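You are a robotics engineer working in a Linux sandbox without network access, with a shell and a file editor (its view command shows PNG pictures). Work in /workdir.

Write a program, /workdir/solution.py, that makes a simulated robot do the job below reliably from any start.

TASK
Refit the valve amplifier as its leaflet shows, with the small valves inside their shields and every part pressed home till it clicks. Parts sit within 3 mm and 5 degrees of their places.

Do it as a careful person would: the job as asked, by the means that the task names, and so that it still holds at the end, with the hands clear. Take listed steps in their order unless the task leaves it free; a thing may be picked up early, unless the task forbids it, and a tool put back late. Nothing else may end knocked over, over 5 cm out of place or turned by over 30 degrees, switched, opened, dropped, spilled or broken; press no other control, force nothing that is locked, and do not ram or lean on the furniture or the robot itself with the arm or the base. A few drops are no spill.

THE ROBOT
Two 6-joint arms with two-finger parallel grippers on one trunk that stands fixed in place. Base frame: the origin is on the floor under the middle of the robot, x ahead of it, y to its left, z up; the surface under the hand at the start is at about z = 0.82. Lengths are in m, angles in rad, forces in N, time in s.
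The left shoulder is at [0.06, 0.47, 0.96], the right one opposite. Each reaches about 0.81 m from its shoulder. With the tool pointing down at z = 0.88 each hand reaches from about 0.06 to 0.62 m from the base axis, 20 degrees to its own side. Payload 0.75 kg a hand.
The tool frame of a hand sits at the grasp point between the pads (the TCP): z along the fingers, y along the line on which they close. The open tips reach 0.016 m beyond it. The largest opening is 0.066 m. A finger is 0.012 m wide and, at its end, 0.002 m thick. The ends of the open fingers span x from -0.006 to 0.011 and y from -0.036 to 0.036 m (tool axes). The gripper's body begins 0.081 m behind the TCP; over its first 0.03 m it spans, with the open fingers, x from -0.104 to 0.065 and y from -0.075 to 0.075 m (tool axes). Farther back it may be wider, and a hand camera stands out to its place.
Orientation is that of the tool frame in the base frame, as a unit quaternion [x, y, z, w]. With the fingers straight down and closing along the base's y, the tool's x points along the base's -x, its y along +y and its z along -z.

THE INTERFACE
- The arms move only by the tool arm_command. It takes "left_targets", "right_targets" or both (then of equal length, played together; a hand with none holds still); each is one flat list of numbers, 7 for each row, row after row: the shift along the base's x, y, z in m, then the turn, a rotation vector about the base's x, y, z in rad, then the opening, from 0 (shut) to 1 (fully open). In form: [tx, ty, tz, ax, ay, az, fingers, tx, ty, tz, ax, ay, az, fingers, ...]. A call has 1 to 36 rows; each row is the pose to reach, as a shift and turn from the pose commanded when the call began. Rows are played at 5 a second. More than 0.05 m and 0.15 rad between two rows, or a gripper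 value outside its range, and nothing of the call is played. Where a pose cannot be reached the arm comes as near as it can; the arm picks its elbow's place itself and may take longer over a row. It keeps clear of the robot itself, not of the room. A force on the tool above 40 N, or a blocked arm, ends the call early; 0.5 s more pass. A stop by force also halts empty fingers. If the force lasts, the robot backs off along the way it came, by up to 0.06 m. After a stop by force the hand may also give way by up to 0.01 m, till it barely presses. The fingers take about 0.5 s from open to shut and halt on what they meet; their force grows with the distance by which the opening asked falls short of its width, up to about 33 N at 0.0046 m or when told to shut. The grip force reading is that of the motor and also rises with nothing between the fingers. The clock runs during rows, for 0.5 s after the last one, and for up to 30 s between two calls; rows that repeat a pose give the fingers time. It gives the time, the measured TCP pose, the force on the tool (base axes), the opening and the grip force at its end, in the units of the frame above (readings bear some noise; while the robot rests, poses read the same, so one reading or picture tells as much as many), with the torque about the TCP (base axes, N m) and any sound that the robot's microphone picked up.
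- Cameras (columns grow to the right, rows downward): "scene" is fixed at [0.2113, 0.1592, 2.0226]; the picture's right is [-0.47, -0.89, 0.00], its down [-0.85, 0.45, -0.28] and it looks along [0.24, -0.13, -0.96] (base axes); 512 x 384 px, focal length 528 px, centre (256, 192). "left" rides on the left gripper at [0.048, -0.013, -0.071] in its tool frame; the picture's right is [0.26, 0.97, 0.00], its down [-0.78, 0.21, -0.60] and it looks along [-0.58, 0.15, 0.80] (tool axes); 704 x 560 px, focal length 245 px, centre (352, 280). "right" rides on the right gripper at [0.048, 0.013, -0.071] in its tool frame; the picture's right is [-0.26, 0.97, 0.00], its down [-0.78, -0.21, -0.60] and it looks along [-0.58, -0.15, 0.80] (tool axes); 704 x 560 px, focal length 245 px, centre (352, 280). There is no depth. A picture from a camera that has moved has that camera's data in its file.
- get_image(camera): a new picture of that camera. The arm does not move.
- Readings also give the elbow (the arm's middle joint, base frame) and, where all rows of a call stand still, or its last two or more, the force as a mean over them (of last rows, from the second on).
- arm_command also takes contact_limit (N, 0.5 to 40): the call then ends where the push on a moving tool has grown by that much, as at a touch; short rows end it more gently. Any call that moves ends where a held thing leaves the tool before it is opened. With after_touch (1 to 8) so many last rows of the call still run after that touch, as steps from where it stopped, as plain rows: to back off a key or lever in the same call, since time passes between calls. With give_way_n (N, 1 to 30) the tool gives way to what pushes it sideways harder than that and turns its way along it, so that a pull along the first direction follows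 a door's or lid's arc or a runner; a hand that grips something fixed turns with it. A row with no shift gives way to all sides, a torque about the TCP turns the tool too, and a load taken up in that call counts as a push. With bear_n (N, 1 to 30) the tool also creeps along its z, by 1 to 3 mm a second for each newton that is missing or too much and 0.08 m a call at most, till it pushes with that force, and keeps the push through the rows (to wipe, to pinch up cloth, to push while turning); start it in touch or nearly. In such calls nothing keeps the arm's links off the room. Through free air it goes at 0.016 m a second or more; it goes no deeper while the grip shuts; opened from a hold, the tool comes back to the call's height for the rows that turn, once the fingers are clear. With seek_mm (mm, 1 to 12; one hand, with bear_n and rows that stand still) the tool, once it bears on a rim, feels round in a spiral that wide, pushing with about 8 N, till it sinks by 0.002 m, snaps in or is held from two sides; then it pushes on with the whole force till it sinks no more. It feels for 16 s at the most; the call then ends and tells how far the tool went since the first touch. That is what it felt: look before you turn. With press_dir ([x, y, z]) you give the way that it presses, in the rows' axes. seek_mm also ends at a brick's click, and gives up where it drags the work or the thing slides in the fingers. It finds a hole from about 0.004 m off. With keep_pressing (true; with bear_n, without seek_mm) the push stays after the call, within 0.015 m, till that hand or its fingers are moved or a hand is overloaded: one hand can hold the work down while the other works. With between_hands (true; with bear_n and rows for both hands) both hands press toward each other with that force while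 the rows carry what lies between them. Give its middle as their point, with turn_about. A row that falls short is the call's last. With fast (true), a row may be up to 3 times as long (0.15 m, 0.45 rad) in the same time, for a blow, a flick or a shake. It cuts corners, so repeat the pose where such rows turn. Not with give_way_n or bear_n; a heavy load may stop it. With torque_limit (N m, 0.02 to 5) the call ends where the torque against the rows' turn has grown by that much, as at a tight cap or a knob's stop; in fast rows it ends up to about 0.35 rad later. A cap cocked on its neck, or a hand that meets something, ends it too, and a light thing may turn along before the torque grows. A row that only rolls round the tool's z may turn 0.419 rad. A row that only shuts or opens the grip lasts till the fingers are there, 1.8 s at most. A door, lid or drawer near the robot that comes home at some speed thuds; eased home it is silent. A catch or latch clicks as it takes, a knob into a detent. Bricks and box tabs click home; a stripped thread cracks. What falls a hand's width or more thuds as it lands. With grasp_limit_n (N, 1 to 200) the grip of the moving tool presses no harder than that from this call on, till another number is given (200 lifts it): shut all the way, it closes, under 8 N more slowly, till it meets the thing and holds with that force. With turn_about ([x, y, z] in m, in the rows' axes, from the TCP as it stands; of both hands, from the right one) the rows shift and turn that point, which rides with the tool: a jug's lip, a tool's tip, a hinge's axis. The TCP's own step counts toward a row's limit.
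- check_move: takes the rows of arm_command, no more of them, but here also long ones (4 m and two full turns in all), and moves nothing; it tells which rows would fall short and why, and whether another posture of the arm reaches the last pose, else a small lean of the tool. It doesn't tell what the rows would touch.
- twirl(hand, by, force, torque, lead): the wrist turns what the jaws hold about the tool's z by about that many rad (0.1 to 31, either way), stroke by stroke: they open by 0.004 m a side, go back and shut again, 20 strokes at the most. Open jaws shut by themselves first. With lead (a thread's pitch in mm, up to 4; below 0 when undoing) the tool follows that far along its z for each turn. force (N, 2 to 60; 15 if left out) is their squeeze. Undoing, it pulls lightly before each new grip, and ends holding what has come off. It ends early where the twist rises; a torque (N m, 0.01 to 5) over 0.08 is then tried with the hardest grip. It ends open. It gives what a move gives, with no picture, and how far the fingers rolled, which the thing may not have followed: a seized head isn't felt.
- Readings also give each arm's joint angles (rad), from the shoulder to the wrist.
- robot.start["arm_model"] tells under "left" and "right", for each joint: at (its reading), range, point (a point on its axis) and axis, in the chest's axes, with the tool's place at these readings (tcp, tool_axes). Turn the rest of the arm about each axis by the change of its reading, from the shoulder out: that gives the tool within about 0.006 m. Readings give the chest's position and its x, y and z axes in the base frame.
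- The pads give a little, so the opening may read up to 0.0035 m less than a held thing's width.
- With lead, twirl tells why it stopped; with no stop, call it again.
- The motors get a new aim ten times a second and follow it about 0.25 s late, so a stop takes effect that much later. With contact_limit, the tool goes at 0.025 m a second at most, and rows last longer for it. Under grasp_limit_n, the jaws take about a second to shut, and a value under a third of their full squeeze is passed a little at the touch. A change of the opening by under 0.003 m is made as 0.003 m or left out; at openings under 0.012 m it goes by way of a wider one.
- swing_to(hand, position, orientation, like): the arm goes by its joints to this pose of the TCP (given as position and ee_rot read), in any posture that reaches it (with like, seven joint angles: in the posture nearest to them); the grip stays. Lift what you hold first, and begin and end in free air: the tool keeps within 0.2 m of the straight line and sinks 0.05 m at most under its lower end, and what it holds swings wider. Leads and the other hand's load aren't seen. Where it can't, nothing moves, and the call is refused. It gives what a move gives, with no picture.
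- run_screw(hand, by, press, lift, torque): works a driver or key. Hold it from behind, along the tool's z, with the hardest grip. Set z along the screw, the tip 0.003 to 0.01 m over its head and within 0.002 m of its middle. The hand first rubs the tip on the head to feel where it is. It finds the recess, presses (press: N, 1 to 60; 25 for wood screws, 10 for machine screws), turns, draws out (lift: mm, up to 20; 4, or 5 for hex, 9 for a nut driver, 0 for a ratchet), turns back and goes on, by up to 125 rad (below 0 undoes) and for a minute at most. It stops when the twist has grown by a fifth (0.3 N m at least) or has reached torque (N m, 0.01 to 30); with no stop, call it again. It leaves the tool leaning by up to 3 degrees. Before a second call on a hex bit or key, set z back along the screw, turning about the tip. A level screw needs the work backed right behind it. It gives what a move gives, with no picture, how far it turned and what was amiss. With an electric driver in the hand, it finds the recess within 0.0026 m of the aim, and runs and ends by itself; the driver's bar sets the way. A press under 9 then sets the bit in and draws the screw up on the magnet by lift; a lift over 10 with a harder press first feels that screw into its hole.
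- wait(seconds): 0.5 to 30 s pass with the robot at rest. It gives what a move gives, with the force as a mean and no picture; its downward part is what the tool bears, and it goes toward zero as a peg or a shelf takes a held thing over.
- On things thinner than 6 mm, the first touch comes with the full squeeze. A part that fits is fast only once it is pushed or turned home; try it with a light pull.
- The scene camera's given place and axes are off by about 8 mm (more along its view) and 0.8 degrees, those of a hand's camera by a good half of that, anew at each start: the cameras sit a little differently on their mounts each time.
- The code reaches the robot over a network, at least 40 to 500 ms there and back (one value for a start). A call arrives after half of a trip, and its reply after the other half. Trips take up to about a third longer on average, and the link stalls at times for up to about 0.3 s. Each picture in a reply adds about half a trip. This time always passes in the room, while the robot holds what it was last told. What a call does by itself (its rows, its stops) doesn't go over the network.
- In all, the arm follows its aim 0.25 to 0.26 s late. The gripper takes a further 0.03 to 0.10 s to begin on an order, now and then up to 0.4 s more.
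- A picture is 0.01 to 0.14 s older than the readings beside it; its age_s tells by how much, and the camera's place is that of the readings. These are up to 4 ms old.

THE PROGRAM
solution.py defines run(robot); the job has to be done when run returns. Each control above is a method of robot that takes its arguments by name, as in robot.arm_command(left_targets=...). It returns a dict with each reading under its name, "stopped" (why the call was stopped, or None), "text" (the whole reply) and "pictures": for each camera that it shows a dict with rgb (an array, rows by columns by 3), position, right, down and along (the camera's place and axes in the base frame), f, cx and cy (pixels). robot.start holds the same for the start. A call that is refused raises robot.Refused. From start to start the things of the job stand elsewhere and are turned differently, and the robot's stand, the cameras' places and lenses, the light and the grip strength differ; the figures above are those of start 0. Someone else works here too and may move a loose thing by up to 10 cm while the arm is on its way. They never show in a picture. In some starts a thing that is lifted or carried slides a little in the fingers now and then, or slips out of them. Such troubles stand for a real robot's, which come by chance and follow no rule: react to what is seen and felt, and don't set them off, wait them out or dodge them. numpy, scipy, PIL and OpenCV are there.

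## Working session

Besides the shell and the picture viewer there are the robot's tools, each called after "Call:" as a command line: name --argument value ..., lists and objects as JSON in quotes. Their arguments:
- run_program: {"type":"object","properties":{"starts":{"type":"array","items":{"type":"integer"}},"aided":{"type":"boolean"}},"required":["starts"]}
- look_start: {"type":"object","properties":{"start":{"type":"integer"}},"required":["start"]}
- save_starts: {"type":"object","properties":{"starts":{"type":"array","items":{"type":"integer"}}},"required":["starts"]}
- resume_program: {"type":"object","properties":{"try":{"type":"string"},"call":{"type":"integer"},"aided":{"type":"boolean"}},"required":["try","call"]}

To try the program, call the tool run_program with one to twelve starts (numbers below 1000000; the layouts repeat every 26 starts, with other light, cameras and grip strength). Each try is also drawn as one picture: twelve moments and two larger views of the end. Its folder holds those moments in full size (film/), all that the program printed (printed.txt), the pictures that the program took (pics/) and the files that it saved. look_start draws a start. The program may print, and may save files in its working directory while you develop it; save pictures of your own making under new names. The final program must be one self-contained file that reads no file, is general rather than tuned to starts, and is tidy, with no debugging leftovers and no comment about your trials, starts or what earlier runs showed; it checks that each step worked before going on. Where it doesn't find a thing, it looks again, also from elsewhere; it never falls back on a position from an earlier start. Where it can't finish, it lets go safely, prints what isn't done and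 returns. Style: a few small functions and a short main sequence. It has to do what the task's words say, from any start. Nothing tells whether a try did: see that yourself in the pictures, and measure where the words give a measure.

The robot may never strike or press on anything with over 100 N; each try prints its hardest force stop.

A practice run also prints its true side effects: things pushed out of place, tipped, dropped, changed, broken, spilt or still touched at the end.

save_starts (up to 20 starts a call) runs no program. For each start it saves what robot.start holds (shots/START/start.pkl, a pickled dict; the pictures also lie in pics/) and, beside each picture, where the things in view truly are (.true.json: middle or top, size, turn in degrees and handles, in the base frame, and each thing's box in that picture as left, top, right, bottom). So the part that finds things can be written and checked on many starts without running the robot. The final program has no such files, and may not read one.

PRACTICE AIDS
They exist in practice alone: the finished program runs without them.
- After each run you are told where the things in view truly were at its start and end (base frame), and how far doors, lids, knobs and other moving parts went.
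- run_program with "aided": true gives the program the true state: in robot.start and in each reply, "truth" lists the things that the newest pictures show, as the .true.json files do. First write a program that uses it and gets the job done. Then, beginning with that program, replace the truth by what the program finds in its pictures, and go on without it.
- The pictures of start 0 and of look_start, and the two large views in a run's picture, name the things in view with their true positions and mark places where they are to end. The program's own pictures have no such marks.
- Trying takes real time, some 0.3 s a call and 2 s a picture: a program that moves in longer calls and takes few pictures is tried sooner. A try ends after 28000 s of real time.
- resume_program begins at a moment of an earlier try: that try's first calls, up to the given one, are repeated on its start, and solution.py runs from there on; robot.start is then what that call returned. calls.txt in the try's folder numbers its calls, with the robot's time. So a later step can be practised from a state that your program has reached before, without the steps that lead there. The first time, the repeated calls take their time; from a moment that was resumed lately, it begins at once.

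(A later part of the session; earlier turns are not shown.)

```bash
cd /workdir && wc -l src/*.py dev.py && ls runs | tail -12 && cat src/a_geom.py src/b_arm.py
```

```text
   115 src/a_geom.py
   184 src/b_arm.py
   204 src/c_calib.py
   297 src/d_world.py
    57 src/e_view.py
   176 src/f_sight.py
   258 src/g_find.py
   166 src/h_plan.py
   412 src/i_act.py
    83 dev.py
  1952 total
015_start76
015_start77
016_start10
016_start16
017_start10
017_start16
018_start1
018_start11
018_start14
018_start24
018_start5
018_start6
import copy
import functools
import itertools

import cv2
import numpy as np
from scipy.ndimage import map_coordinates, maximum_filter, minimum_filter1d
from scipy.optimize import least_squares
from scipy.spatial.transform import Rotation

MM = 1e-3
UP = np.array([0.0, 0.0, 1.0])
TABLE, BOARD, DECK, RING_TOP = 0.82, 0.838, 0.86, 0.8715


class Trouble(Exception):
    """A step did not go as planned."""


# ---------------------------------------------------------------- geometry

def rot(vector):
    return Rotation.from_rotvec(vector).as_matrix()


def rotvec(matrix):
    return Rotation.from_matrix(matrix).as_rotvec()


def plane_turn(angle, i, j):
    m = np.zeros(np.shape(angle) + (3, 3))
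    m[..., i, i] = m[..., j, j] = np.cos(angle)
    m[..., j, i], m[..., i, j], m[..., 3 - i - j, 3 - i - j] = np.sin(angle), -np.sin(angle), 1
    return m


def rot_y(angle):
    return plane_turn(angle, 2, 0)


def rot_z(angle):
    return plane_turn(angle, 0, 1)


def norm(v):
    return np.linalg.norm(v, axis=-1)


def dot(a, b):
    return np.einsum("...i,...i", a, b)


def unit(v):
    return v / np.maximum(norm(v), 1e-12)[..., None]


def heading(v):
    return np.arctan2(v[..., 1], v[..., 0])


def level(head):
    return rot_z(head)[..., 0]


def frame_along(axis):
    """Axes with z along this one and y level."""
    return rot_z(heading(axis)) @ rot_y(np.arccos(np.clip(axis[..., 2], -1, 1)))


def combinations(*values):
    """Every combination of the values, as one flat array for each."""
    return [v.ravel() for v in np.meshgrid(*values, indexing="ij")]


def tool_axes(head, lean):
    """The tool with its jaws level, leaning from straight down toward a heading."""
    return rot_z(head) @ rot_y(np.pi - lean)


class Camera:
    """A pinhole camera with its picture."""

    def __init__(self, place, axes, focal, rgb):
        self.place, self.axes, self.focal, self.rgb = np.asarray(place, float), axes, focal, rgb
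        self.middle = (np.array(rgb.shape[1::-1]) - 1) / 2

    @classmethod
    def of(cls, picture):
        axes = np.array([picture["right"], picture["down"], picture["along"]]).T
        return cls(picture["position"], rot(rotvec(axes)), picture["f"], picture["rgb"])

    def pixel(self, points):
        v = (points - self.place) @ self.axes
        return v[..., :2] / np.maximum(v[..., 2:], 1e-3) * self.focal + self.middle

    def ray(self, pixels):
        v = (np.asarray(pixels, float) - self.middle) / self.focal
        return np.concatenate([v, np.ones(v.shape[:-1] + (1,))], -1) @ self.axes.T

    def on_plane(self, pixels, z):
        d = self.ray(pixels)
        return self.place + d * ((z - self.place[2]) / d[..., 2:])

    def moved(self, turn, shift):
        return Camera(self.place + shift, rot(turn) @ self.axes, self.focal, self.rgb)

    def sample(self, image, points):
        """The image's values where a two-dimensional array of points is seen."""
        uv = self.pixel(points).astype(np.float32)
        return cv2.remap(image, uv[..., 0], uv[..., 1], cv2.INTER_LINEAR)


def level_grid(corner, shape, z, step=MM):
    i, j = np.indices(shape)
    return np.stack([corner[0] + i * step, corner[1] + j * step, np.full(shape, z)], -1)


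# ---------------------------------------------------------------- the arms

JOINT_RANGE = np.array([[-3.0, 3.0], [-1.75, 1.2], [0.45, 3.0], [-2.9, 2.9], [0.2, 2.1], [-2.95, 2.95]])
LINKS = np.array([[0, 0, 0], [0.0595, 0, 0.3], [0, 0, 0.2], [0, 0, 0.1], [0, 0, 0.105], [0, 0, 0.095]])
LINK_MASS = np.array([0, 0.8, 0.32, 0.4, 0.25, 0.75])
FRICTION = np.array([0.004, 0.003, 0.0065, 0.0015, 0.001, 0.004])  # rad by which a joint trails its motor
LOAD_FRICTION = np.array([0, 0.42, 0, 0, 0, 0])  # and more of it, as a share of the joint's sag
SAG = np.array([0, 0.0026, 0.002, 0.015, 0.006, 0])  # rad for each N m of the arm's weight
SOFTNESS = np.array([0.005, 0.0047, 0.0033, 0.015, 0.01, 0.02])  # rad for each N m of a push
MAX_OPENING = 0.066


class Arm:
    """One arm. Joint angles are true ones: the readings plus the calibrated offsets."""

    def __init__(self, robot, name):
        self.robot, self.name, self.reply = robot, name, robot.start
        self.side = 1 if name == "right" else -1
        self.shoulder = np.array([0.06, -0.47 * self.side, 0.96])
        self.offsets, self.mount = np.zeros(6), np.zeros(6)
        self.opening, self.held, self.heard, self.partner = MAX_OPENING, None, "", None
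        self.slack, self.stop = np.zeros(6), None
        self.aim = self.joints + self.sag(self.joints)
        self.rest = self.inverse(self.shoulder + [0.24, -0.04 * self.side, 0.14], tool_axes(0, 0.1))

    def chain(self, q):
        """The tool's place and axes, and a point on and the direction of each joint's axis."""
        zero = np.zeros(q.shape[:-1])
        place, axes, points, directions = self.shoulder + zero[..., None], rot_z(zero), [], []
        for i in range(6):
            pitch = i in (1, 2, 4)
            points.append(place)
            directions.append(axes[..., 1] if pitch else axes[..., 2] * self.side)
            axes = axes @ (rot_y(q[..., i]) if pitch else rot_z(q[..., i] * self.side))
            place = place + axes @ LINKS[i]
        return place, axes, np.stack(points, -2), np.stack(directions, -2)

    def forward(self, q):
        return self.chain(q)[:2]

    def inverse(self, place, axes):
        """The joint angles of tool poses, with the elbow up and the wrist bent; NaN where out of reach."""
        wrist = place - 0.2 * axes[..., 2] - self.shoulder
        upper, crank = np.hypot(0.0595, 0.3), np.arctan2(0.0595, 0.3)
        bend = np.arccos(np.clip((dot(wrist, wrist) - upper ** 2 - 0.09) / (0.6 * upper), -1, 1))
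        raised = (np.arctan2(norm(wrist[..., :2]), wrist[..., 2])
                  - np.arctan2(0.3 * np.sin(bend), upper + 0.3 * np.cos(bend)))
        m = rot_y(-raised - bend) @ rot_z(-heading(wrist)) @ axes
        q = np.stack([heading(wrist) * self.side, raised - crank, bend + crank, heading(m[..., 2]) * self.side,
                      np.arccos(np.clip(m[..., 2, 2], -1, 1)),
                      np.arctan2(m[..., 2, 1], -m[..., 2, 0]) * self.side], -1)
        free = np.all((q > JOINT_RANGE[:, 0]) & (q < JOINT_RANGE[:, 1]), -1)
        free &= q[..., 4] < 1.85 + 0.25 * np.cos(q[..., 5])
        return np.where(free[..., None], q, np.nan)

    def sag(self, q):
        """How far the motors have to aim beyond q to carry the arm's weight."""
        _, _, points, directions = self.chain(q)
        middles = (points + points[..., [1, 2, 3, 4, 5, 5], :]) / 2
        levers = np.stack([LINK_MASS[j:] @ (middles[..., j:, :] - points[..., j:j + 1, :]) for j in range(6)], -2)
        return SAG * dot(np.cross(levers, 9.81 * UP), directions)

    def friction(self, q):
        return FRICTION + LOAD_FRICTION * abs(self.sag(q))

    def strain(self, q, point, force):
        """How far the motors have to aim beyond q to push with a force at a point, without tilting the tool."""
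        _, _, points, directions = self.chain(q)
        return SOFTNESS * (np.cross(directions, point - points) @ force)

    @property
    def joints(self):
        return np.delete(self.reply[self.name + "_joint angles"], 2) + self.offsets

    @property
    def width(self):
        return self.reply[self.name + "_grip_width"]

    @property
    def pose(self):
        q = self.joints
        place, axes = self.forward(q)
        return place + self.reply[self.name + "_position"] - self.forward(q - self.offsets)[0], axes

    def true_camera(self, camera, readings, offsets, mount):
        """Where a camera truly is, given where the motors' readings put it."""
        (read_place, place), (read_axes, axes) = self.forward(np.array([readings, readings + offsets]))
        local = read_axes.T @ (camera.place - read_place) + mount[3:]
        return Camera(place + axes @ local, axes @ rot(mount[:3]) @ read_axes.T @ camera.axes,
                      camera.focal, camera.rgb)

    @property
    def eye(self):
        """The hand's camera in the tool's frame."""
        start = self.robot.start
        camera = Camera.of(start["pictures"][self.name])
        axes = Rotation.from_quat(start[self.name + "_ee_rot"]).as_matrix()
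        return Camera(axes.T @ (camera.place - start[self.name + "_position"]) + self.mount[3:],
                      rot(self.mount[:3]) @ axes.T @ camera.axes, camera.focal, camera.rgb)

    def play(self, aims, **options):
        """Sends the motors through these aims, a row each. Tells whether all were played."""
        for first in range(0, len(aims), 36):
            part, before, last_aim = np.array(aims[first:first + 36]), self.joints, self.aim
            place0, axes0 = self.forward(self.aim - self.offsets)
            places, axes = self.forward(part - self.offsets)
            rows = np.c_[places - place0, rotvec(axes @ axes0.T), np.full(len(part), self.opening / MAX_OPENING)]
            self.reply = self.robot.arm_command(**{self.name + "_targets": rows.ravel().tolist()}, **options)
            self.heard += "".join(line for line in self.reply["text"].splitlines() if line.startswith("heard"))
            self.aim, moved = part[-1], self.joints - before
            self.slack = np.where(abs(moved) > 0.0025, np.sign(moved),
                                  np.clip(self.slack + (self.aim - last_aim) / self.friction(before), -1, 1))
            if self.reply["stopped"]:
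                self.stop, self.partner.reply = self.reply["stopped"], self.reply
                self.sync()
                self.partner.sync()
                return False
        return True

    def lengths(self, way):
        """The length of each piece of a way, by whichever is most: shift, turn or the joints' change."""
        places, axes = self.forward(way)
        turns = norm(rotvec(axes[1:] @ axes[:-1].transpose(0, 2, 1)))
        return np.max([norm(np.diff(places, axis=0)), turns / 3, abs(np.diff(way, axis=0)).max(1) / 4], 0) + 1e-9

    def between(self, start, end):
        """Close steps along the joints' straight way."""
        return np.linspace(start, end, int(self.lengths(np.linspace(start, end, 6)).sum() / 0.008) + 2)

    def paced(self, aims, step):
        """Rows along a way, each about a step long."""
        clock = np.r_[0, np.cumsum(self.lengths(aims) / step)]
        times = np.linspace(0, clock[-1], int(clock[-1]) + 2)[1:]
        return [np.array([np.interp(t, clock, angles) for angles in aims.T]) for t in times]

    def move(self, way, step=0.035):
        """Goes along a way of joint angles, making up for sag and friction."""
        way, slack = np.vstack([self.joints, way]), [self.slack]
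        for change in np.diff(way, axis=0):
            slack.append(np.clip(slack[-1] + change / 0.0015, -1, 1))
        aims = np.vstack([self.aim, (way + self.sag(way) + self.friction(way) * slack)[1:]])
        rows = self.paced(aims, np.minimum(step, 0.04))
        if not self.play(rows + rows[-1:]):
            raise Trouble("the " + self.name + " arm was " + self.stop)
        self.slack = slack[-1]

    def settle(self, q, tolerance, point=np.zeros(3), weights=np.ones(3)):
        """Nudges the joints till a point of the tool is where it would be at q. The big joints have much
        friction, so they are spared where the wrist can do it."""
        place, axes = self.forward(q)
        for _ in range(6):
            (now_place, now_axes), joints = self.pose, self.joints
            _, _, points, directions = self.chain(joints)
            now, lag = now_place + now_axes @ point, self.aim - joints - self.sag(joints)
            miss = np.r_[weights * (place + axes @ point - now), 0.035 * rotvec(axes @ now_axes.T)]
            if norm(miss) < tolerance:
                break
            effects, options = np.c_[weights * np.cross(directions, now - points), 0.035 * directions], []
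            for used in itertools.product(*[(0, 1)] * 3, *[(1,)] * 3):
                change = used * np.linalg.lstsq(effects.T * used, miss, rcond=0.01)[0]
                take_up = np.sign(change) * np.maximum(0.9 * self.friction(joints) - np.sign(change) * lag, 0)
                cost = norm(miss - change @ effects) + 0.025 * abs(take_up[:3]).sum() + 0.1 * MM * sum(used)
                options.append((cost, 0.85 * change.clip(-0.03, 0.03) + take_up))
            self.play([self.aim + min(options, key=lambda option: option[0])[1]] * 2)

    def sync(self):
        """Tells the motors their aim outright, as it is unknown at first and after a stop."""
        q = self.joints + self.sag(self.joints) - self.offsets
        place, axes = self.forward(q)
        self.reply = self.robot.swing_to(hand=self.name, position=place.tolist(), like=np.insert(q, 2, 0).tolist(),
                                         orientation=Rotation.from_matrix(axes).as_quat().tolist())
        self.aim, self.slack = q + self.offsets, np.zeros(6)

    def grip(self, opening, **options):
        self.opening = float(np.clip(opening, 0, MAX_OPENING))
        self.play([self.aim] * 2, **options)

    def picture(self):
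        return Camera.of(self.robot.get_image(camera=self.name)["pictures"][self.name])

    def look(self):
        return self.true_camera(self.picture(), self.joints - self.offsets, self.offsets, self.mount)
```

```bash
cd /workdir && cat src/c_calib.py src/d_world.py
```

```text
# ---------------------------------------------------------------- the chassis, which also calibrates the arms

# The ceramic sockets in the chassis's frame: x, y, outer and inner radius.
RINGS = MM * np.array([[45.3, 25.3, 15.5, 10.3], [45.3, -41.0, 15.5, 10.3], [-9.2, -21.0, 15.5, 10.3],
                       [-9.2, -90.8, 15.5, 10.3], [-9.2, 108.0, 10.6, 7.0], [-9.2, 48.5, 10.6, 7.0],
                       [-58.8, 108.0, 10.6, 7.0]])


def on_chassis(chassis, points):
    """Points of the chassis's frame in the base frame; chassis is its x, y and turn."""
    return np.asarray(points) @ rot_z(chassis[2]).T + [chassis[0], chassis[1], 0]


def ring_tops(chassis):
    return on_chassis(chassis, np.c_[RINGS[:, :2], np.full(len(RINGS), RING_TOP)])


def ring_candidates(camera, middle, span):
    """Bright rings in a square of the sockets' plane: place (as x + iy), whether large, and likeness."""
    corner, size = np.asarray(middle[:2]) - span / 2, int(span / MM)
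    red = camera.sample(camera.rgb[..., 0].astype(np.float32), level_grid(corner, (size, size), RING_TOP))
    red += 8 * (np.indices(red.shape).sum(0) % 2).astype(np.float32)
    found = []
    for large, (outer, inner) in enumerate(RINGS[[-1, 0], 2:] / MM):
        n = int(outer + 3)
        r = np.hypot(*np.mgrid[-n:n + 1, -n:n + 1])
        pattern = np.where(r < inner, 0, np.where(r < outer, 1, 0.4)).astype(np.float32)
        match = cv2.matchTemplate(red, cv2.GaussianBlur(pattern, (0, 0), 1.2), cv2.TM_CCOEFF_NORMED)
        for i, j in np.argwhere((match == maximum_filter(match, 11)) & (match > 0.45)):
            found.append((complex(*(corner + (np.array([i, j]) + n) * MM)), large, match[i, j]))
    return sorted(found, key=lambda f: -f[2])[:30]


def match_rings(camera, middle, span=0.44):
    """Which sockets are seen, and roughly at which pixels; None if their pattern is not there."""
    found = ring_candidates(camera, middle, span)
    if len(found) < 5:
        return None
    places, large, likeness = map(np.array, zip(*found))
    model, same = RINGS[:, 0] + 1j * RINGS[:, 1], large == (RINGS[:, 2:3] > 0.012)
    best, match = 0, None
    for a, b in itertools.combinations(range(len(RINGS)), 2):
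        for i, j in itertools.product(np.flatnonzero(same[a]), np.flatnonzero(same[b])):
            scale = (places[i] - places[j]) / (model[a] - model[b])
            if abs(scale - 1) > 0.35:
                continue
            gaps = abs((places[i] + scale * (model - model[a]))[:, None] - places) + ~same
            nearest, gaps = gaps.argmin(1), gaps.min(1)
            score = likeness[nearest] @ np.clip(1 - (gaps / 0.012) ** 2, 0, 1)
            if score > best:
                best, match = score, (gaps < 0.012, places[nearest])
    if match is None or match[0].sum() < 5:
        return None
    seen, places = match
    return seen, camera.pixel(np.c_[places.real, places.imag, np.full(len(places), RING_TOP)])


def find_edges(image, pixels, normals, reach):
    """Along each normal: how far off the steepest fall of the image lies, and how steep it is."""
    steps = np.arange(-reach - 1, reach + 1.01, 0.25)
    at = pixels[:, None] + normals[:, None] * steps[:, None]
    values = map_coordinates(image, [at[..., 1], at[..., 0]], order=1, cval=np.nan)
    fall = np.nan_to_num(values[:, :-8] - values[:, 8:])
    peak, height = fall.argmax(1), fall.max(1)
    weight = np.clip(fall - 0.7 * height[:, None], 0, None) * (abs(np.arange(fall.shape[1]) - peak[:, None]) < 8)
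    inside = (peak > 0) & (peak < fall.shape[1] - 1)
    return weight @ steps[4:-4] / (weight.sum(1) + 1e-9), height * inside


def ring_pixel(camera, red, top, radii):
    """The exact pixel of a socket's middle from its two rims, or None."""
    angles = np.linspace(0, 2 * np.pi, 24, endpoint=False)
    out = np.c_[np.cos(angles), np.sin(angles), 0 * angles]
    rim, away = top + np.vstack([out * radii[0], out * radii[1]]), np.vstack([out, -out])
    pixels = camera.pixel(rim)
    normals = unit(camera.pixel(rim + 1e-4 * np.cross(away, UP)) - pixels)[:, ::-1] * [1, -1]
    normals *= np.sign(np.sum((camera.pixel(rim + 1e-4 * away) - pixels) * normals, 1))[:, None]
    design = np.c_[normals, np.repeat(np.eye(2), len(out), 0)]
    fit = np.zeros(4)
    for reach in (3, 2):
        offset, height = find_edges(red, pixels + fit[:2], normals, reach)
        offset += normals @ fit[:2]
        weight = 1.0 * (height > 12)
        for _ in range(4):
            fit = np.linalg.solve(design.T * weight @ design + 1e-3 * np.eye(4), design.T * weight @ offset)
            weight = (height > 12) / (1 + ((design @ fit - offset) / 0.5) ** 2)
    return camera.pixel(top) + fit[:2] if weight.mean() > 0.62 else None


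def sight_rings(camera, chassis, which):
    """Pairs of a socket's number and its pixel, for a camera whose pose is about right."""
    red = cv2.GaussianBlur(camera.rgb[..., 0].astype(np.float32), (0, 0), 0.7)
    pixels = [(k, ring_pixel(camera, red, ring_tops(chassis)[k], RINGS[k, 2:])) for k in which]
    return [(k, pixel) for k, pixel in pixels if pixel is not None]


def search_rings(camera, chassis):
    """The same for a camera whose pose is some degrees and centimetres off."""
    match = match_rings(camera, chassis)
    if match is None:
        return []
    seen, pixels = match

    def misfit(d):
        gaps = camera.moved(d[:3], d[3:]).pixel(ring_tops(chassis)[seen]) - pixels[seen]
        return np.r_[gaps.ravel(), 15 * d[:3], 50 * d[3:]]

    d = least_squares(misfit, np.zeros(6), loss="soft_l1").x
    return sight_rings(camera.moved(d[:3], d[3:]), chassis, np.flatnonzero(seen))


def fit_calibration(arms, chassis, sightings):
    """Sets the arms' joint offsets and camera mounts from the sightings, and gives the chassis's pose."""
    spread = np.tile([0.03] * 6 + [0.005] * 3 + [0.005] * 3, len(arms))

    def misfit(x):
        tops, gaps = ring_tops(x[:3]), [x[3:] / spread * 0.5, x[2:3] * 10]
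        for arm, camera, readings, rings in sightings:
            own = x[3:].reshape(-1, 12)[arms.index(arm)]
            which, pixels = map(np.array, zip(*rings))
            gap = arm.true_camera(camera, readings, own[:6], own[6:]).pixel(tops[which]) - pixels
            gaps.append((gap - 0.7 * gap.mean(0)).ravel() * 2)
        return np.concatenate(gaps)

    x = np.concatenate([chassis] + [np.r_[arm.offsets, arm.mount] for arm in arms])
    x = least_squares(misfit, least_squares(misfit, x, x_scale=0.01).x, loss="soft_l1", x_scale=0.01).x
    for arm, own in zip(arms, x[3:].reshape(-1, 12)):
        arm.aim = arm.aim + own[:6] - arm.offsets
        arm.offsets, arm.mount = own[:6], own[6:]
    return x[:3], misfit(x)


def gaze(arm, place, target, rise=0.2, roll=0.0):
    """Joint angles that hold the tool at a place with the target in the clear part of its picture."""
    d = np.asarray(target) - place
    lean = np.arctan2(norm(d[..., :2]), -d[..., 2]) - rise
    return arm.inverse(np.asarray(place, float), tool_axes(heading(d), lean) @ rot_z(roll))


def calibration_view(arm, chassis, reach, aside, height, rise, roll):
    """The joint angles for one of the views, drawn in where it is out of reach; None if that does not help."""
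    middle = on_chassis(chassis, [0, 0, RING_TOP])
    way = level(heading(middle - arm.shoulder) + aside * arm.side)
    for less in (0, 0.02, 0.04, 0.07, 0.1):
        q = gaze(arm, arm.shoulder * [1, 1, 0] + (reach - less) * way + height * UP, middle, rise, roll * arm.side)
        if np.isfinite(q[0]):
            return q


# Reach, angle aside and height of the tool, and its rise and roll: postures that tell the offsets apart.
CALIBRATION_VIEWS = [(0.53, -0.23, 1.05, 0.5, -0.42), (0.56, -0.23, 1.09, -0.08, -0.44),
                     (0.57, 0.0, 1.04, -0.06, -0.45), (0.55, -0.26, 1.08, 0.06, 0.58),
                     (0.59, -0.04, 1.02, -0.09, 0.49), (0.49, 0.08, 1.08, -0.08, 0.55),
                     (0.55, 0.29, 1.08, 0.15, 0.48), (0.53, 0.2, 1.04, 0.3, -0.2)]


def calibrate(arms, chassis):
    """Calibrates both arms on the empty sockets. Gives the chassis's pose, and whether all pictures agree with it."""
    shots = []
    for arm in arms:
        for q in (calibration_view(arm, chassis, *view) for view in CALIBRATION_VIEWS):
            if q is not None:
                arm.move(arm.between(arm.joints, q))
                shots.append((arm, arm.picture(), arm.joints - arm.offsets))
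        arm.move(arm.between(arm.joints, arm.rest))
    rings = [search_rings(camera, chassis) for _, camera, _ in shots]
    for least in (2, 4, 5):
        sightings = [(*shot, seen) for shot, seen in zip(shots, rings) if len(seen) >= 4]
        if min(sum(sighting[0] is arm for sighting in sightings) for arm in arms) < least:
            return chassis, False
        chassis, misfit = fit_calibration(arms, chassis, sightings)
        rings = [sight_rings(arm.true_camera(camera, readings, arm.offsets, arm.mount), chassis, range(len(RINGS)))
                 for arm, camera, readings in shots]
    return chassis, np.median(abs(misfit)) < 0.5


def cameras_on_bench(robot, arms):
    """The scene's picture, then pictures of the bench's middle from the hands."""
    yield Camera.of(robot.get_image(camera="scene")["pictures"]["scene"])
    for y, arm in itertools.product((0.1, 0.2, 0), arms):
        q = gaze(arm, [0.4, -y * arm.side, 1.12], [0.58, 0, DECK])
        if np.isfinite(q[0]):
            arm.move(arm.between(arm.joints, q))
            camera = arm.picture()
            arm.move(arm.between(arm.joints, arm.rest))
            yield camera


def find_chassis(robot, arms):
    """The chassis's pose, with the arms calibrated on the way."""
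    for arm in arms:
        arm.sync()
        arm.move(arm.between(arm.joints, arm.rest))
    for camera in cameras_on_bench(robot, arms):
        match = match_rings(camera, (0.55, 0.0), 0.7)
        if match is not None:
            seen, pixels = match
            rough = np.r_[np.median((camera.on_plane(pixels, RING_TOP)[:, :2] - RINGS[:, :2])[seen], 0), 0]
            chassis, sound = calibrate(arms, rough)
            if sound:
                return chassis
    raise Trouble("the chassis was not found")


# ---------------------------------------------------------------- the things on the bench

class Kind:
    """A kind of part. Its outline is turned about its axis: height, radius and the material from there on (mm)."""

    def __init__(self, name, outline, holds=(), depth=0, seat=0, travel=0, rack=0, anode=None):
        self.name = name
        self.pieces = [(MM * np.array(a[:2]), MM * np.array(b[:2]), a[2]) for a, b in zip(outline, outline[1:])]
        self.length, self.radius = MM * np.max([point[:2] for point in outline], 0)
        self.flat_top, self.stands = outline[-1][0] == outline[-2][0], not rack
        bulks = [((a[0] + b[0]) / 2, (b[0] - a[0]) * (a[1] + b[1]) ** 2) for a, b, _ in self.pieces]
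        self.bulk = np.average([height for height, _ in bulks], weights=[size for _, size in bulks])
        if anode:
            self.pieces.append((MM * np.array(anode[0]), MM * np.array(anode[1]), "anode"))
        self.holds, self.depth = MM * np.array(holds), MM * depth  # heights to grip at, and how near the fingertips
        self.seat, self.travel = DECK + MM * seat, MM * travel  # where its foot ends, and from how far above it enters
        self.rack = MM * rack  # how deep it stands in its board

    @functools.cache
    def skin(self, spacing):
        """Points all over its surface."""
        rings = np.vstack([np.linspace(a, b, int(norm(b - a) / spacing) + 2) for a, b, material in self.pieces
                           if material != "anode"])
        return np.vstack([r * level(np.linspace(0, 2 * np.pi, int(6.3 * r / spacing) + 1)) + h * UP for h, r in rings])


RED = Kind("red-based valve",
           [(0, 0, "chrome"), (0, 9, "chrome"), (9, 9, "red"), (9, 16, "red"), (29, 16, "glass"), (29.1, 14.5, "glass"),
            (58, 19, "glass"), (82, 14, "getter"), (93, 11, "getter"), (99, 0)],
           anode=[(35, 7), (78, 7)], holds=[58], depth=7, seat=4, travel=9, rack=9)
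CAPACITOR = Kind("blue capacitor",
                 [(0, 0, "chrome"), (0, 9, "chrome"), (9, 9, "blue"), (9, 15.2, "blue"), (64, 15.2, "blue"),
                  (65, 12, "lid"), (65, 0)], holds=[40, 54], depth=8, seat=4, travel=9, rack=9)
BLACK = Kind("black-based valve",
             [(0, 0, "chrome"), (0, 9, "chrome"), (9, 9, "black"), (9, 15.8, "black"), (30, 15.8, "glass"),
              (30.1, 14.2, "glass"), (73, 14.2, "getter"), (82, 10, "getter"), (86, 0)],
             anode=[(36, 7.5), (68, 7.5)], holds=[48, 64], depth=8, seat=4, travel=9, rack=9)
SMALL = Kind("small valve",
             [(0, 0, "chrome"), (0, 6, "chrome"), (6, 6, "glass"), (6, 10.2, "glass"), (43.5, 10.2, "getter"),
              (50.5, 7, "getter"), (54, 0)], anode=[(14, 5), (37, 5)], holds=[17, 27, 38], depth=11, seat=6, travel=6, rack=7)
SHIELD = Kind("valve shield",
              [(0, 0, "hollow"), (0, 13.9, "steel"), (61, 13.9, "steel"), (64.5, 10.5, "steel"), (64.5, 4.7, "hollow"),
               (64.5, 0)], holds=[16, 33, 48], depth=8, seat=2, travel=58)
JEWEL = Kind("red pilot jewel",
             [(0, 0, "chrome"), (0, 3, "chrome"), (7, 3, "chrome"), (7, 9.5, "chrome"), (20.5, 9.2, "ruby"),
              (25.5, 8.6, "ruby"), (30, 4.5, "ruby"), (31, 0)], holds=[15], depth=12, seat=6, travel=6, rack=7)
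CREAM = Kind("cream knob",
             [(0, 0, "black"), (0, 3.3, "cream"), (0, 15.5, "cream"), (15.5, 14.7, "cream"), (18, 12.5, "cream"),
              (18, 9, "brass"), (18, 0)], holds=[9, 11], depth=12, seat=5, travel=11)
BROWN = Kind("brown knob",
             [(0, 0, "black"), (0, 3.3, "brown"), (0, 12, "brown"), (15.5, 11.2, "brown"), (18, 9.5, "brown"),
              (18, 7, "brass"), (18, 0)], holds=[9, 11], depth=12, seat=5, travel=11)
SOCKET = Kind("socket", [(0, 15.5, "cream"), (11.5, 15.5, "lid"), (11.5, 10.3, "black"), (11.5, 0)])
SMALL_SOCKET = Kind("small socket", [(0, 10.6, "cream"), (11.5, 10.6, "lid"), (11.5, 7, "black"), (11.5, 0)])
SPINDLE = Kind("spindle", [(0, 6, "brass"), (3.5, 6, "brass"), (3.5, 3, "chrome"), (16, 3, "chrome"), (16, 0)])

SPINDLES = MM * np.array([[-58.8, 48.5], [-58.8, -21.0], [-58.8, -90.8]])
# The leaflet's steps, in its order: what goes where on the chassis.
LEAFLET = [(RED, RINGS[0, :2]), (CAPACITOR, RINGS[1, :2]), (BLACK, RINGS[2, :2]), (BLACK, RINGS[3, :2]),
           (SMALL, RINGS[4, :2]), (SMALL, RINGS[5, :2]), (SHIELD, RINGS[4, :2]), (SHIELD, RINGS[5, :2]),
           (JEWEL, RINGS[6, :2]), (CREAM, SPINDLES[0]), (BROWN, SPINDLES[1]), (BROWN, SPINDLES[2])]

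# Blocks as x from and to, y from and to, and height over the bench (mm, in the chassis's frame).
CHASSIS_BLOCKS = [(-80, 80, -140, 140, 40), (38, 80, 66, 134, 88), (38, 80, -136, -86, 88)]
FURNITURE = [(-87, 230, 445, 685, 47), (66, 350, 183, 387, 31), (140, 350, 183, 387, 310),  # scale and scanner
             (100, 320, -485, -295, 70), (200, 320, -615, -235, 200)]  # sealer
LEAFLET_BLOCK, LEAFLET_SLOPE = (126, 340, -222, 172, 1), 1.6
BOARD_BLOCK = (-55, 55, -102.5, 102.5, 18)
BOARD_HOLES = {"left": MM * np.array(combinations([-29, 29], [-72, 0, 72], [0])).T, "right": MM * np.array([[27, -76, 0]])}


class Part:
    """A part at a pose: the middle of its foot, and the direction from there to its top."""

    def __init__(self, kind, foot, axis):
        self.kind, self.foot, self.axis = kind, np.asarray(foot, float), np.asarray(axis, float)

    def carried(self, place, axes):
        """From a tool's frame into the base frame."""
        return Part(self.kind, place + axes @ self.foot, axes @ self.axis)

    def within(self, place, axes):
        return self.carried(-place @ axes, axes.T)

    def turned_over(self):
        """End for end, with its bulk in the same place."""
        return Part(self.kind, self.foot + 2 * self.kind.bulk * self.axis, -self.axis)

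    @property
    def middle(self):
        return self.foot + self.axis * self.kind.length / 2

    @property
    def pose(self):
        return np.r_[self.middle, self.axis]

    def skin(self, spacing):
        return self.foot + self.kind.skin(spacing) @ frame_along(self.axis).T


class Relief:
    """The height of everything on the bench, for telling how clear of it points are."""

    CORNER, SHAPE, UNIT = np.array([0.0, -0.85]), (920, 1700), 0.1 * MM
    MARGINS = MM * np.array([0, 1, 2, 4, 7, 12, 20])

    def __init__(self, blocks, skins):
        top = np.zeros(self.SHAPE, np.int16)
        for pose, (x0, x1, y0, y1, height) in sorted(blocks, key=lambda block: block[1][4]):
            corners = on_chassis(pose, MM * np.array([[x0, y0, 0], [x1, y0, 0], [x1, y1, 0], [x0, y1, 0]]))
            cv2.fillConvexPoly(top, np.array(self.cell(corners)[::-1], np.int32).T.copy(), MM * height / self.UNIT)
        for points in skins:
            np.maximum.at(top, self.cell(points), np.int16((points[:, 2] - TABLE) / self.UNIT))
        self.tops = [top]
        for growth in np.rint(np.diff(self.MARGINS) / MM).astype(int):
            disc = np.hypot(*np.mgrid[-growth:growth + 1, -growth:growth + 1]) < growth + 0.4
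            self.tops.append(cv2.dilate(self.tops[-1], disc.astype(np.uint8)))

    def cell(self, points):
        return tuple(np.clip(np.rint((points[..., k] - self.CORNER[k]) / MM).astype(int), 0, self.SHAPE[k] - 1)
                     for k in range(2))

    def height(self, points, grown=0):
        return TABLE + self.UNIT * self.tops[grown][self.cell(points)]

    def clearance(self, points):
        """About the distance to the nearest thing, up to the largest margin; below zero inside a thing."""
        room = np.full(points.shape[:-1], self.MARGINS[-1])
        near = points[..., 2] - self.height(points, -1) < room
        cells, z = self.cell(points[near]), points[near][:, 2] - TABLE
        room[near] = np.max([np.minimum(margin, z - self.UNIT * top[cells])
                             for margin, top in zip(self.MARGINS, self.tops)], 0)
        return room

    def in_sight(self, eyes, points):
        """Whether the straight way between them is free."""
        shares = np.array([0.03, 0.06, 0.1, 0.15, 0.2, 0.26, 0.33, 0.42, 0.55])[:, None]
        line = points[..., None, :] + shares * (eyes - points)[..., None, :]
        return np.all(line[..., 2] > self.height(line) - MM, -1)


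class Bench:
    """What is known of the room: the poses of the furniture, the chassis and the boards, and the parts."""

    def __init__(self, chassis):
        self.room, self.chassis, self.boards, self.parts = chassis, chassis, {}, []
        self.done, self.silent = [], []  # the steps whose parts are in place, and those that gave no click

    def seat(self, step):
        """The part of a step of the leaflet, at its place."""
        kind, place = LEAFLET[step]
        return Part(kind, on_chassis(self.chassis, [*place, kind.seat]), UP)

    def all_parts(self):
        return self.parts + [self.seat(step) for step in self.done]

    def landmarks(self):
        """What shows at each place on the chassis: the part put there last, else the socket or spindle."""
        kinds = {tuple(ring[:2]): SOCKET if ring[2] > 0.012 else SMALL_SOCKET for ring in RINGS}
        kinds.update({tuple(place): SPINDLE for place in SPINDLES})
        kinds.update({tuple(LEAFLET[step][1]): LEAFLET[step][0] for step in sorted(self.done)})
        return [(kind, np.r_[place, kind.seat + kind.length / 2]) for place, kind in kinds.items()]

    def fixtures(self):
        """The furniture and the chassis, each block with its pose."""
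        return ([(self.room, block) for block in FURNITURE + [LEAFLET_BLOCK]]
                + [(self.chassis, block) for block in CHASSIS_BLOCKS])

    def leaflet_steps(self):
        """The leaning leaflet as blocks. It stands behind any part that touches it."""
        foot, end, right, left, _ = LEAFLET_BLOCK
        for part in self.parts:
            x, y, z = (part.skin(3 * MM) - [*self.room[:2], TABLE]).T / MM
            foot = np.max((x - z / LEAFLET_SLOPE)[(y > right) & (y < left)], initial=foot)
        return [(x, end, right, left, LEAFLET_SLOPE * (x + 1 - foot)) for x in np.arange(foot, end - 50, 2)]

    def relief(self, without=(), extra=(), skins=()):
        blocks = self.fixtures() + [(self.room, block) for block in [*self.leaflet_steps(), *extra]]
        blocks += [(pose, BOARD_BLOCK) for pose in self.boards.values()]
        things = self.all_parts() + [Part(kind, on_chassis(self.chassis, [*middle[:2], DECK]), UP)
                                     for kind, middle in self.landmarks() if kind in (SOCKET, SMALL_SOCKET, SPINDLE)]
        return Relief(blocks, [thing.skin(0.7 * MM) for thing in things if thing not in without] + list(skins))


# ---------------------------------------------------------------- the hand's shape, and ways that keep it clear

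# Cuts through a finger: z, x from and to, and thickness (mm, in the tool's frame).
FINGER_CUTS = np.array([(-75, -23, 26, 32), (-50, -28, 33, 32), (-24, -18, 22, 20), (0, -8, 13, 8), (16, -4, 9, 2.5)])
# The rail and its plate, the camera (as on the right hand), the motor's housing, the body and the wrist.
HAND_BOXES = [((-25, -76, -101), (25, 76, -75)), ((-33, -76, -102), (33, 76, -97)), ((38, 1, -125), (66, 24, -71)),
              ((-112, -23, -143), (-40, 23, -97)), ((-40, -28, -210), (30, 28, -100))]


def box_skin(low, high):
    grid = np.array(combinations(*[np.linspace(a, b, int((b - a) / 11) + 2) for a, b in zip(low, high)])).T
    return grid[np.any((grid == low) | (grid == high), 1)]


def finger_skin():
    points = []
    for z in (16, 12, 6, 0, -8, -16, -24, -32, -41, -50, -62, -75):
        x0, x1, thickness = [np.interp(z, FINGER_CUTS[:, 0], column) for column in FINGER_CUTS.T[1:]]
        points.append(box_skin((x0, 0, z - 1), (x1, thickness, z))[1::2])
    return MM * np.vstack(points)


FINGER = finger_skin()
BODY = MM * np.vstack([box_skin(*box) for box in HAND_BOXES])


def fingers(opening):
    return [(FINGER + [0, opening / 2, 0]) * [1, side, 1] for side in (1, -1)]


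def hand_skin(arm, opening):
    return np.vstack(fingers(opening) + [BODY * [1, arm.side, 1]])


def placed(points, places, axes):
    """Points of the tool's frame at each of several poses."""
    return places[..., None, :] + points @ np.swapaxes(axes, -1, -2)


def room_along(arm, relief, skin, way):
    return np.concatenate([relief.clearance(placed(skin, *arm.forward(way[first:first + 200]))).min(1)
                           for first in range(0, len(way), 200)])


def straight(arm, q, shift):
    """The way that shifts the tool from q without turning it."""
    place, axes = arm.forward(q)
    return arm.inverse(np.linspace(place, place + shift, int(norm(shift) / 0.006) + 2), axes)


def smooth(way):
    return bool(np.all(abs(np.diff(way, axis=0)) < 0.25))


def exits(arm, q):
    """Straight ways up and back from a pose."""
    place, axes = arm.forward(q)
    backs = [-np.sign(axes[2, 0] + 1e-9) * np.cross(UP, axes[:, 1]), unit((arm.shoulder - place) * [1, 1, 0])]
    shifts = [up * UP + back * way for way in backs for up, back in
              ((0.01, 0.05), (0.03, 0.03), (0.03, 0.1), (0.06, 0.06), (0.1, 0.04), (0.1, 0.1), (0.15, 0.15))]
    shifts += [up * UP for up in (0.03, 0.06, 0.1, 0.14)] + [-0.06 * axes[:, 2], -0.12 * axes[:, 2]]
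    return [q[None]] + [way for way in (straight(arm, q, shift) for shift in shifts) if smooth(way)]


def find_way(arm, relief, skin, start, goal):
    """A way between two poses that gains room toward its middle, with the room along it; None if there is none."""
    def rated(way, end_room, run):
        room = room_along(arm, relief, skin, way)
        return room, np.min(room - np.minimum(0.018, end_room - MM + 0.1 * run))

    ends = []
    for q in (start, goal):
        end_room = room_along(arm, relief, skin, q[None])[0]
        runs = [(way, np.r_[0, np.cumsum(arm.lengths(way))] if len(way) > 1 else np.zeros(1)) for way in exits(arm, q)]
        ends.append([(way, run[-1], end_room, *rated(way, end_room, run)) for way, run in runs])
    best, best_cost = None, np.inf
    options = [(out[1] + into[1] + 0.4 * norm((out[0][-1] - into[0][-1])[:3]) + 0.3 * len(via)
                - 200 * min(out[4], into[4], 0), out, into, via)
               for out in ends[0] for into in ends[1] for via in ([], [arm.rest])]
    for cost, out, into, via in sorted(options, key=lambda option: option[0])[:150]:
        if cost >= best_cost:
            break
        stops = [out[0][-1], *via, into[0][-1]]
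        middle = np.vstack([arm.between(a, b) for a, b in zip(stops, stops[1:])])
        run = np.r_[0, np.cumsum(arm.lengths(middle))]
        room, spare = rated(middle, 0, np.minimum(10 * out[2] + out[1] + run, 10 * into[2] + into[1] + run[-1] - run))
        room = np.r_[out[3], room, into[3][::-1]]
        cost -= 200 * min(spare, 0)
        if cost < best_cost and room.min() > min(2 * MM, out[2] - MM, into[2] - MM):
            best, best_cost = (np.vstack([out[0], middle, into[0][::-1]]), room), cost
    return best


def travel(arm, relief, goal, short=0.0):
    """Takes the hand to a pose, or to some way short of it, the slower the less room there is."""
    skin = np.vstack([hand_skin(arm, max(arm.width, arm.opening))] + ([arm.held.skin(5 * MM)] if arm.held else []))
    found = find_way(arm, relief, skin, arm.joints, goal) if np.isfinite(goal[0]) else None
    if found is None:
        raise Trouble("there is no free way for the " + arm.name + " hand")
    way, room = found
    count = max(np.sum(np.cumsum(arm.lengths(way)[::-1]) >= short) + 1, 2)
    steps = np.interp(minimum_filter1d(room, 7), [0.004, 0.02], [0.008, 0.024 if arm.held else 0.035])
    arm.move(way[:count], steps[:count])


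def arm_skin(arm):
    """Points round a hand and its forearm as they stand, with some room to spare."""
    place, axes, joints, _ = arm.chain(arm.joints)
    spare = np.vstack([0.015 * level(np.arange(4) * np.pi / 2)])
    forearm = np.linspace(joints[2], joints[4], 20)[:, None] + 3 * spare
    return np.vstack([forearm, placed(hand_skin(arm, arm.width), place, axes)[:, None] + spare]).reshape(-1, 3)
```

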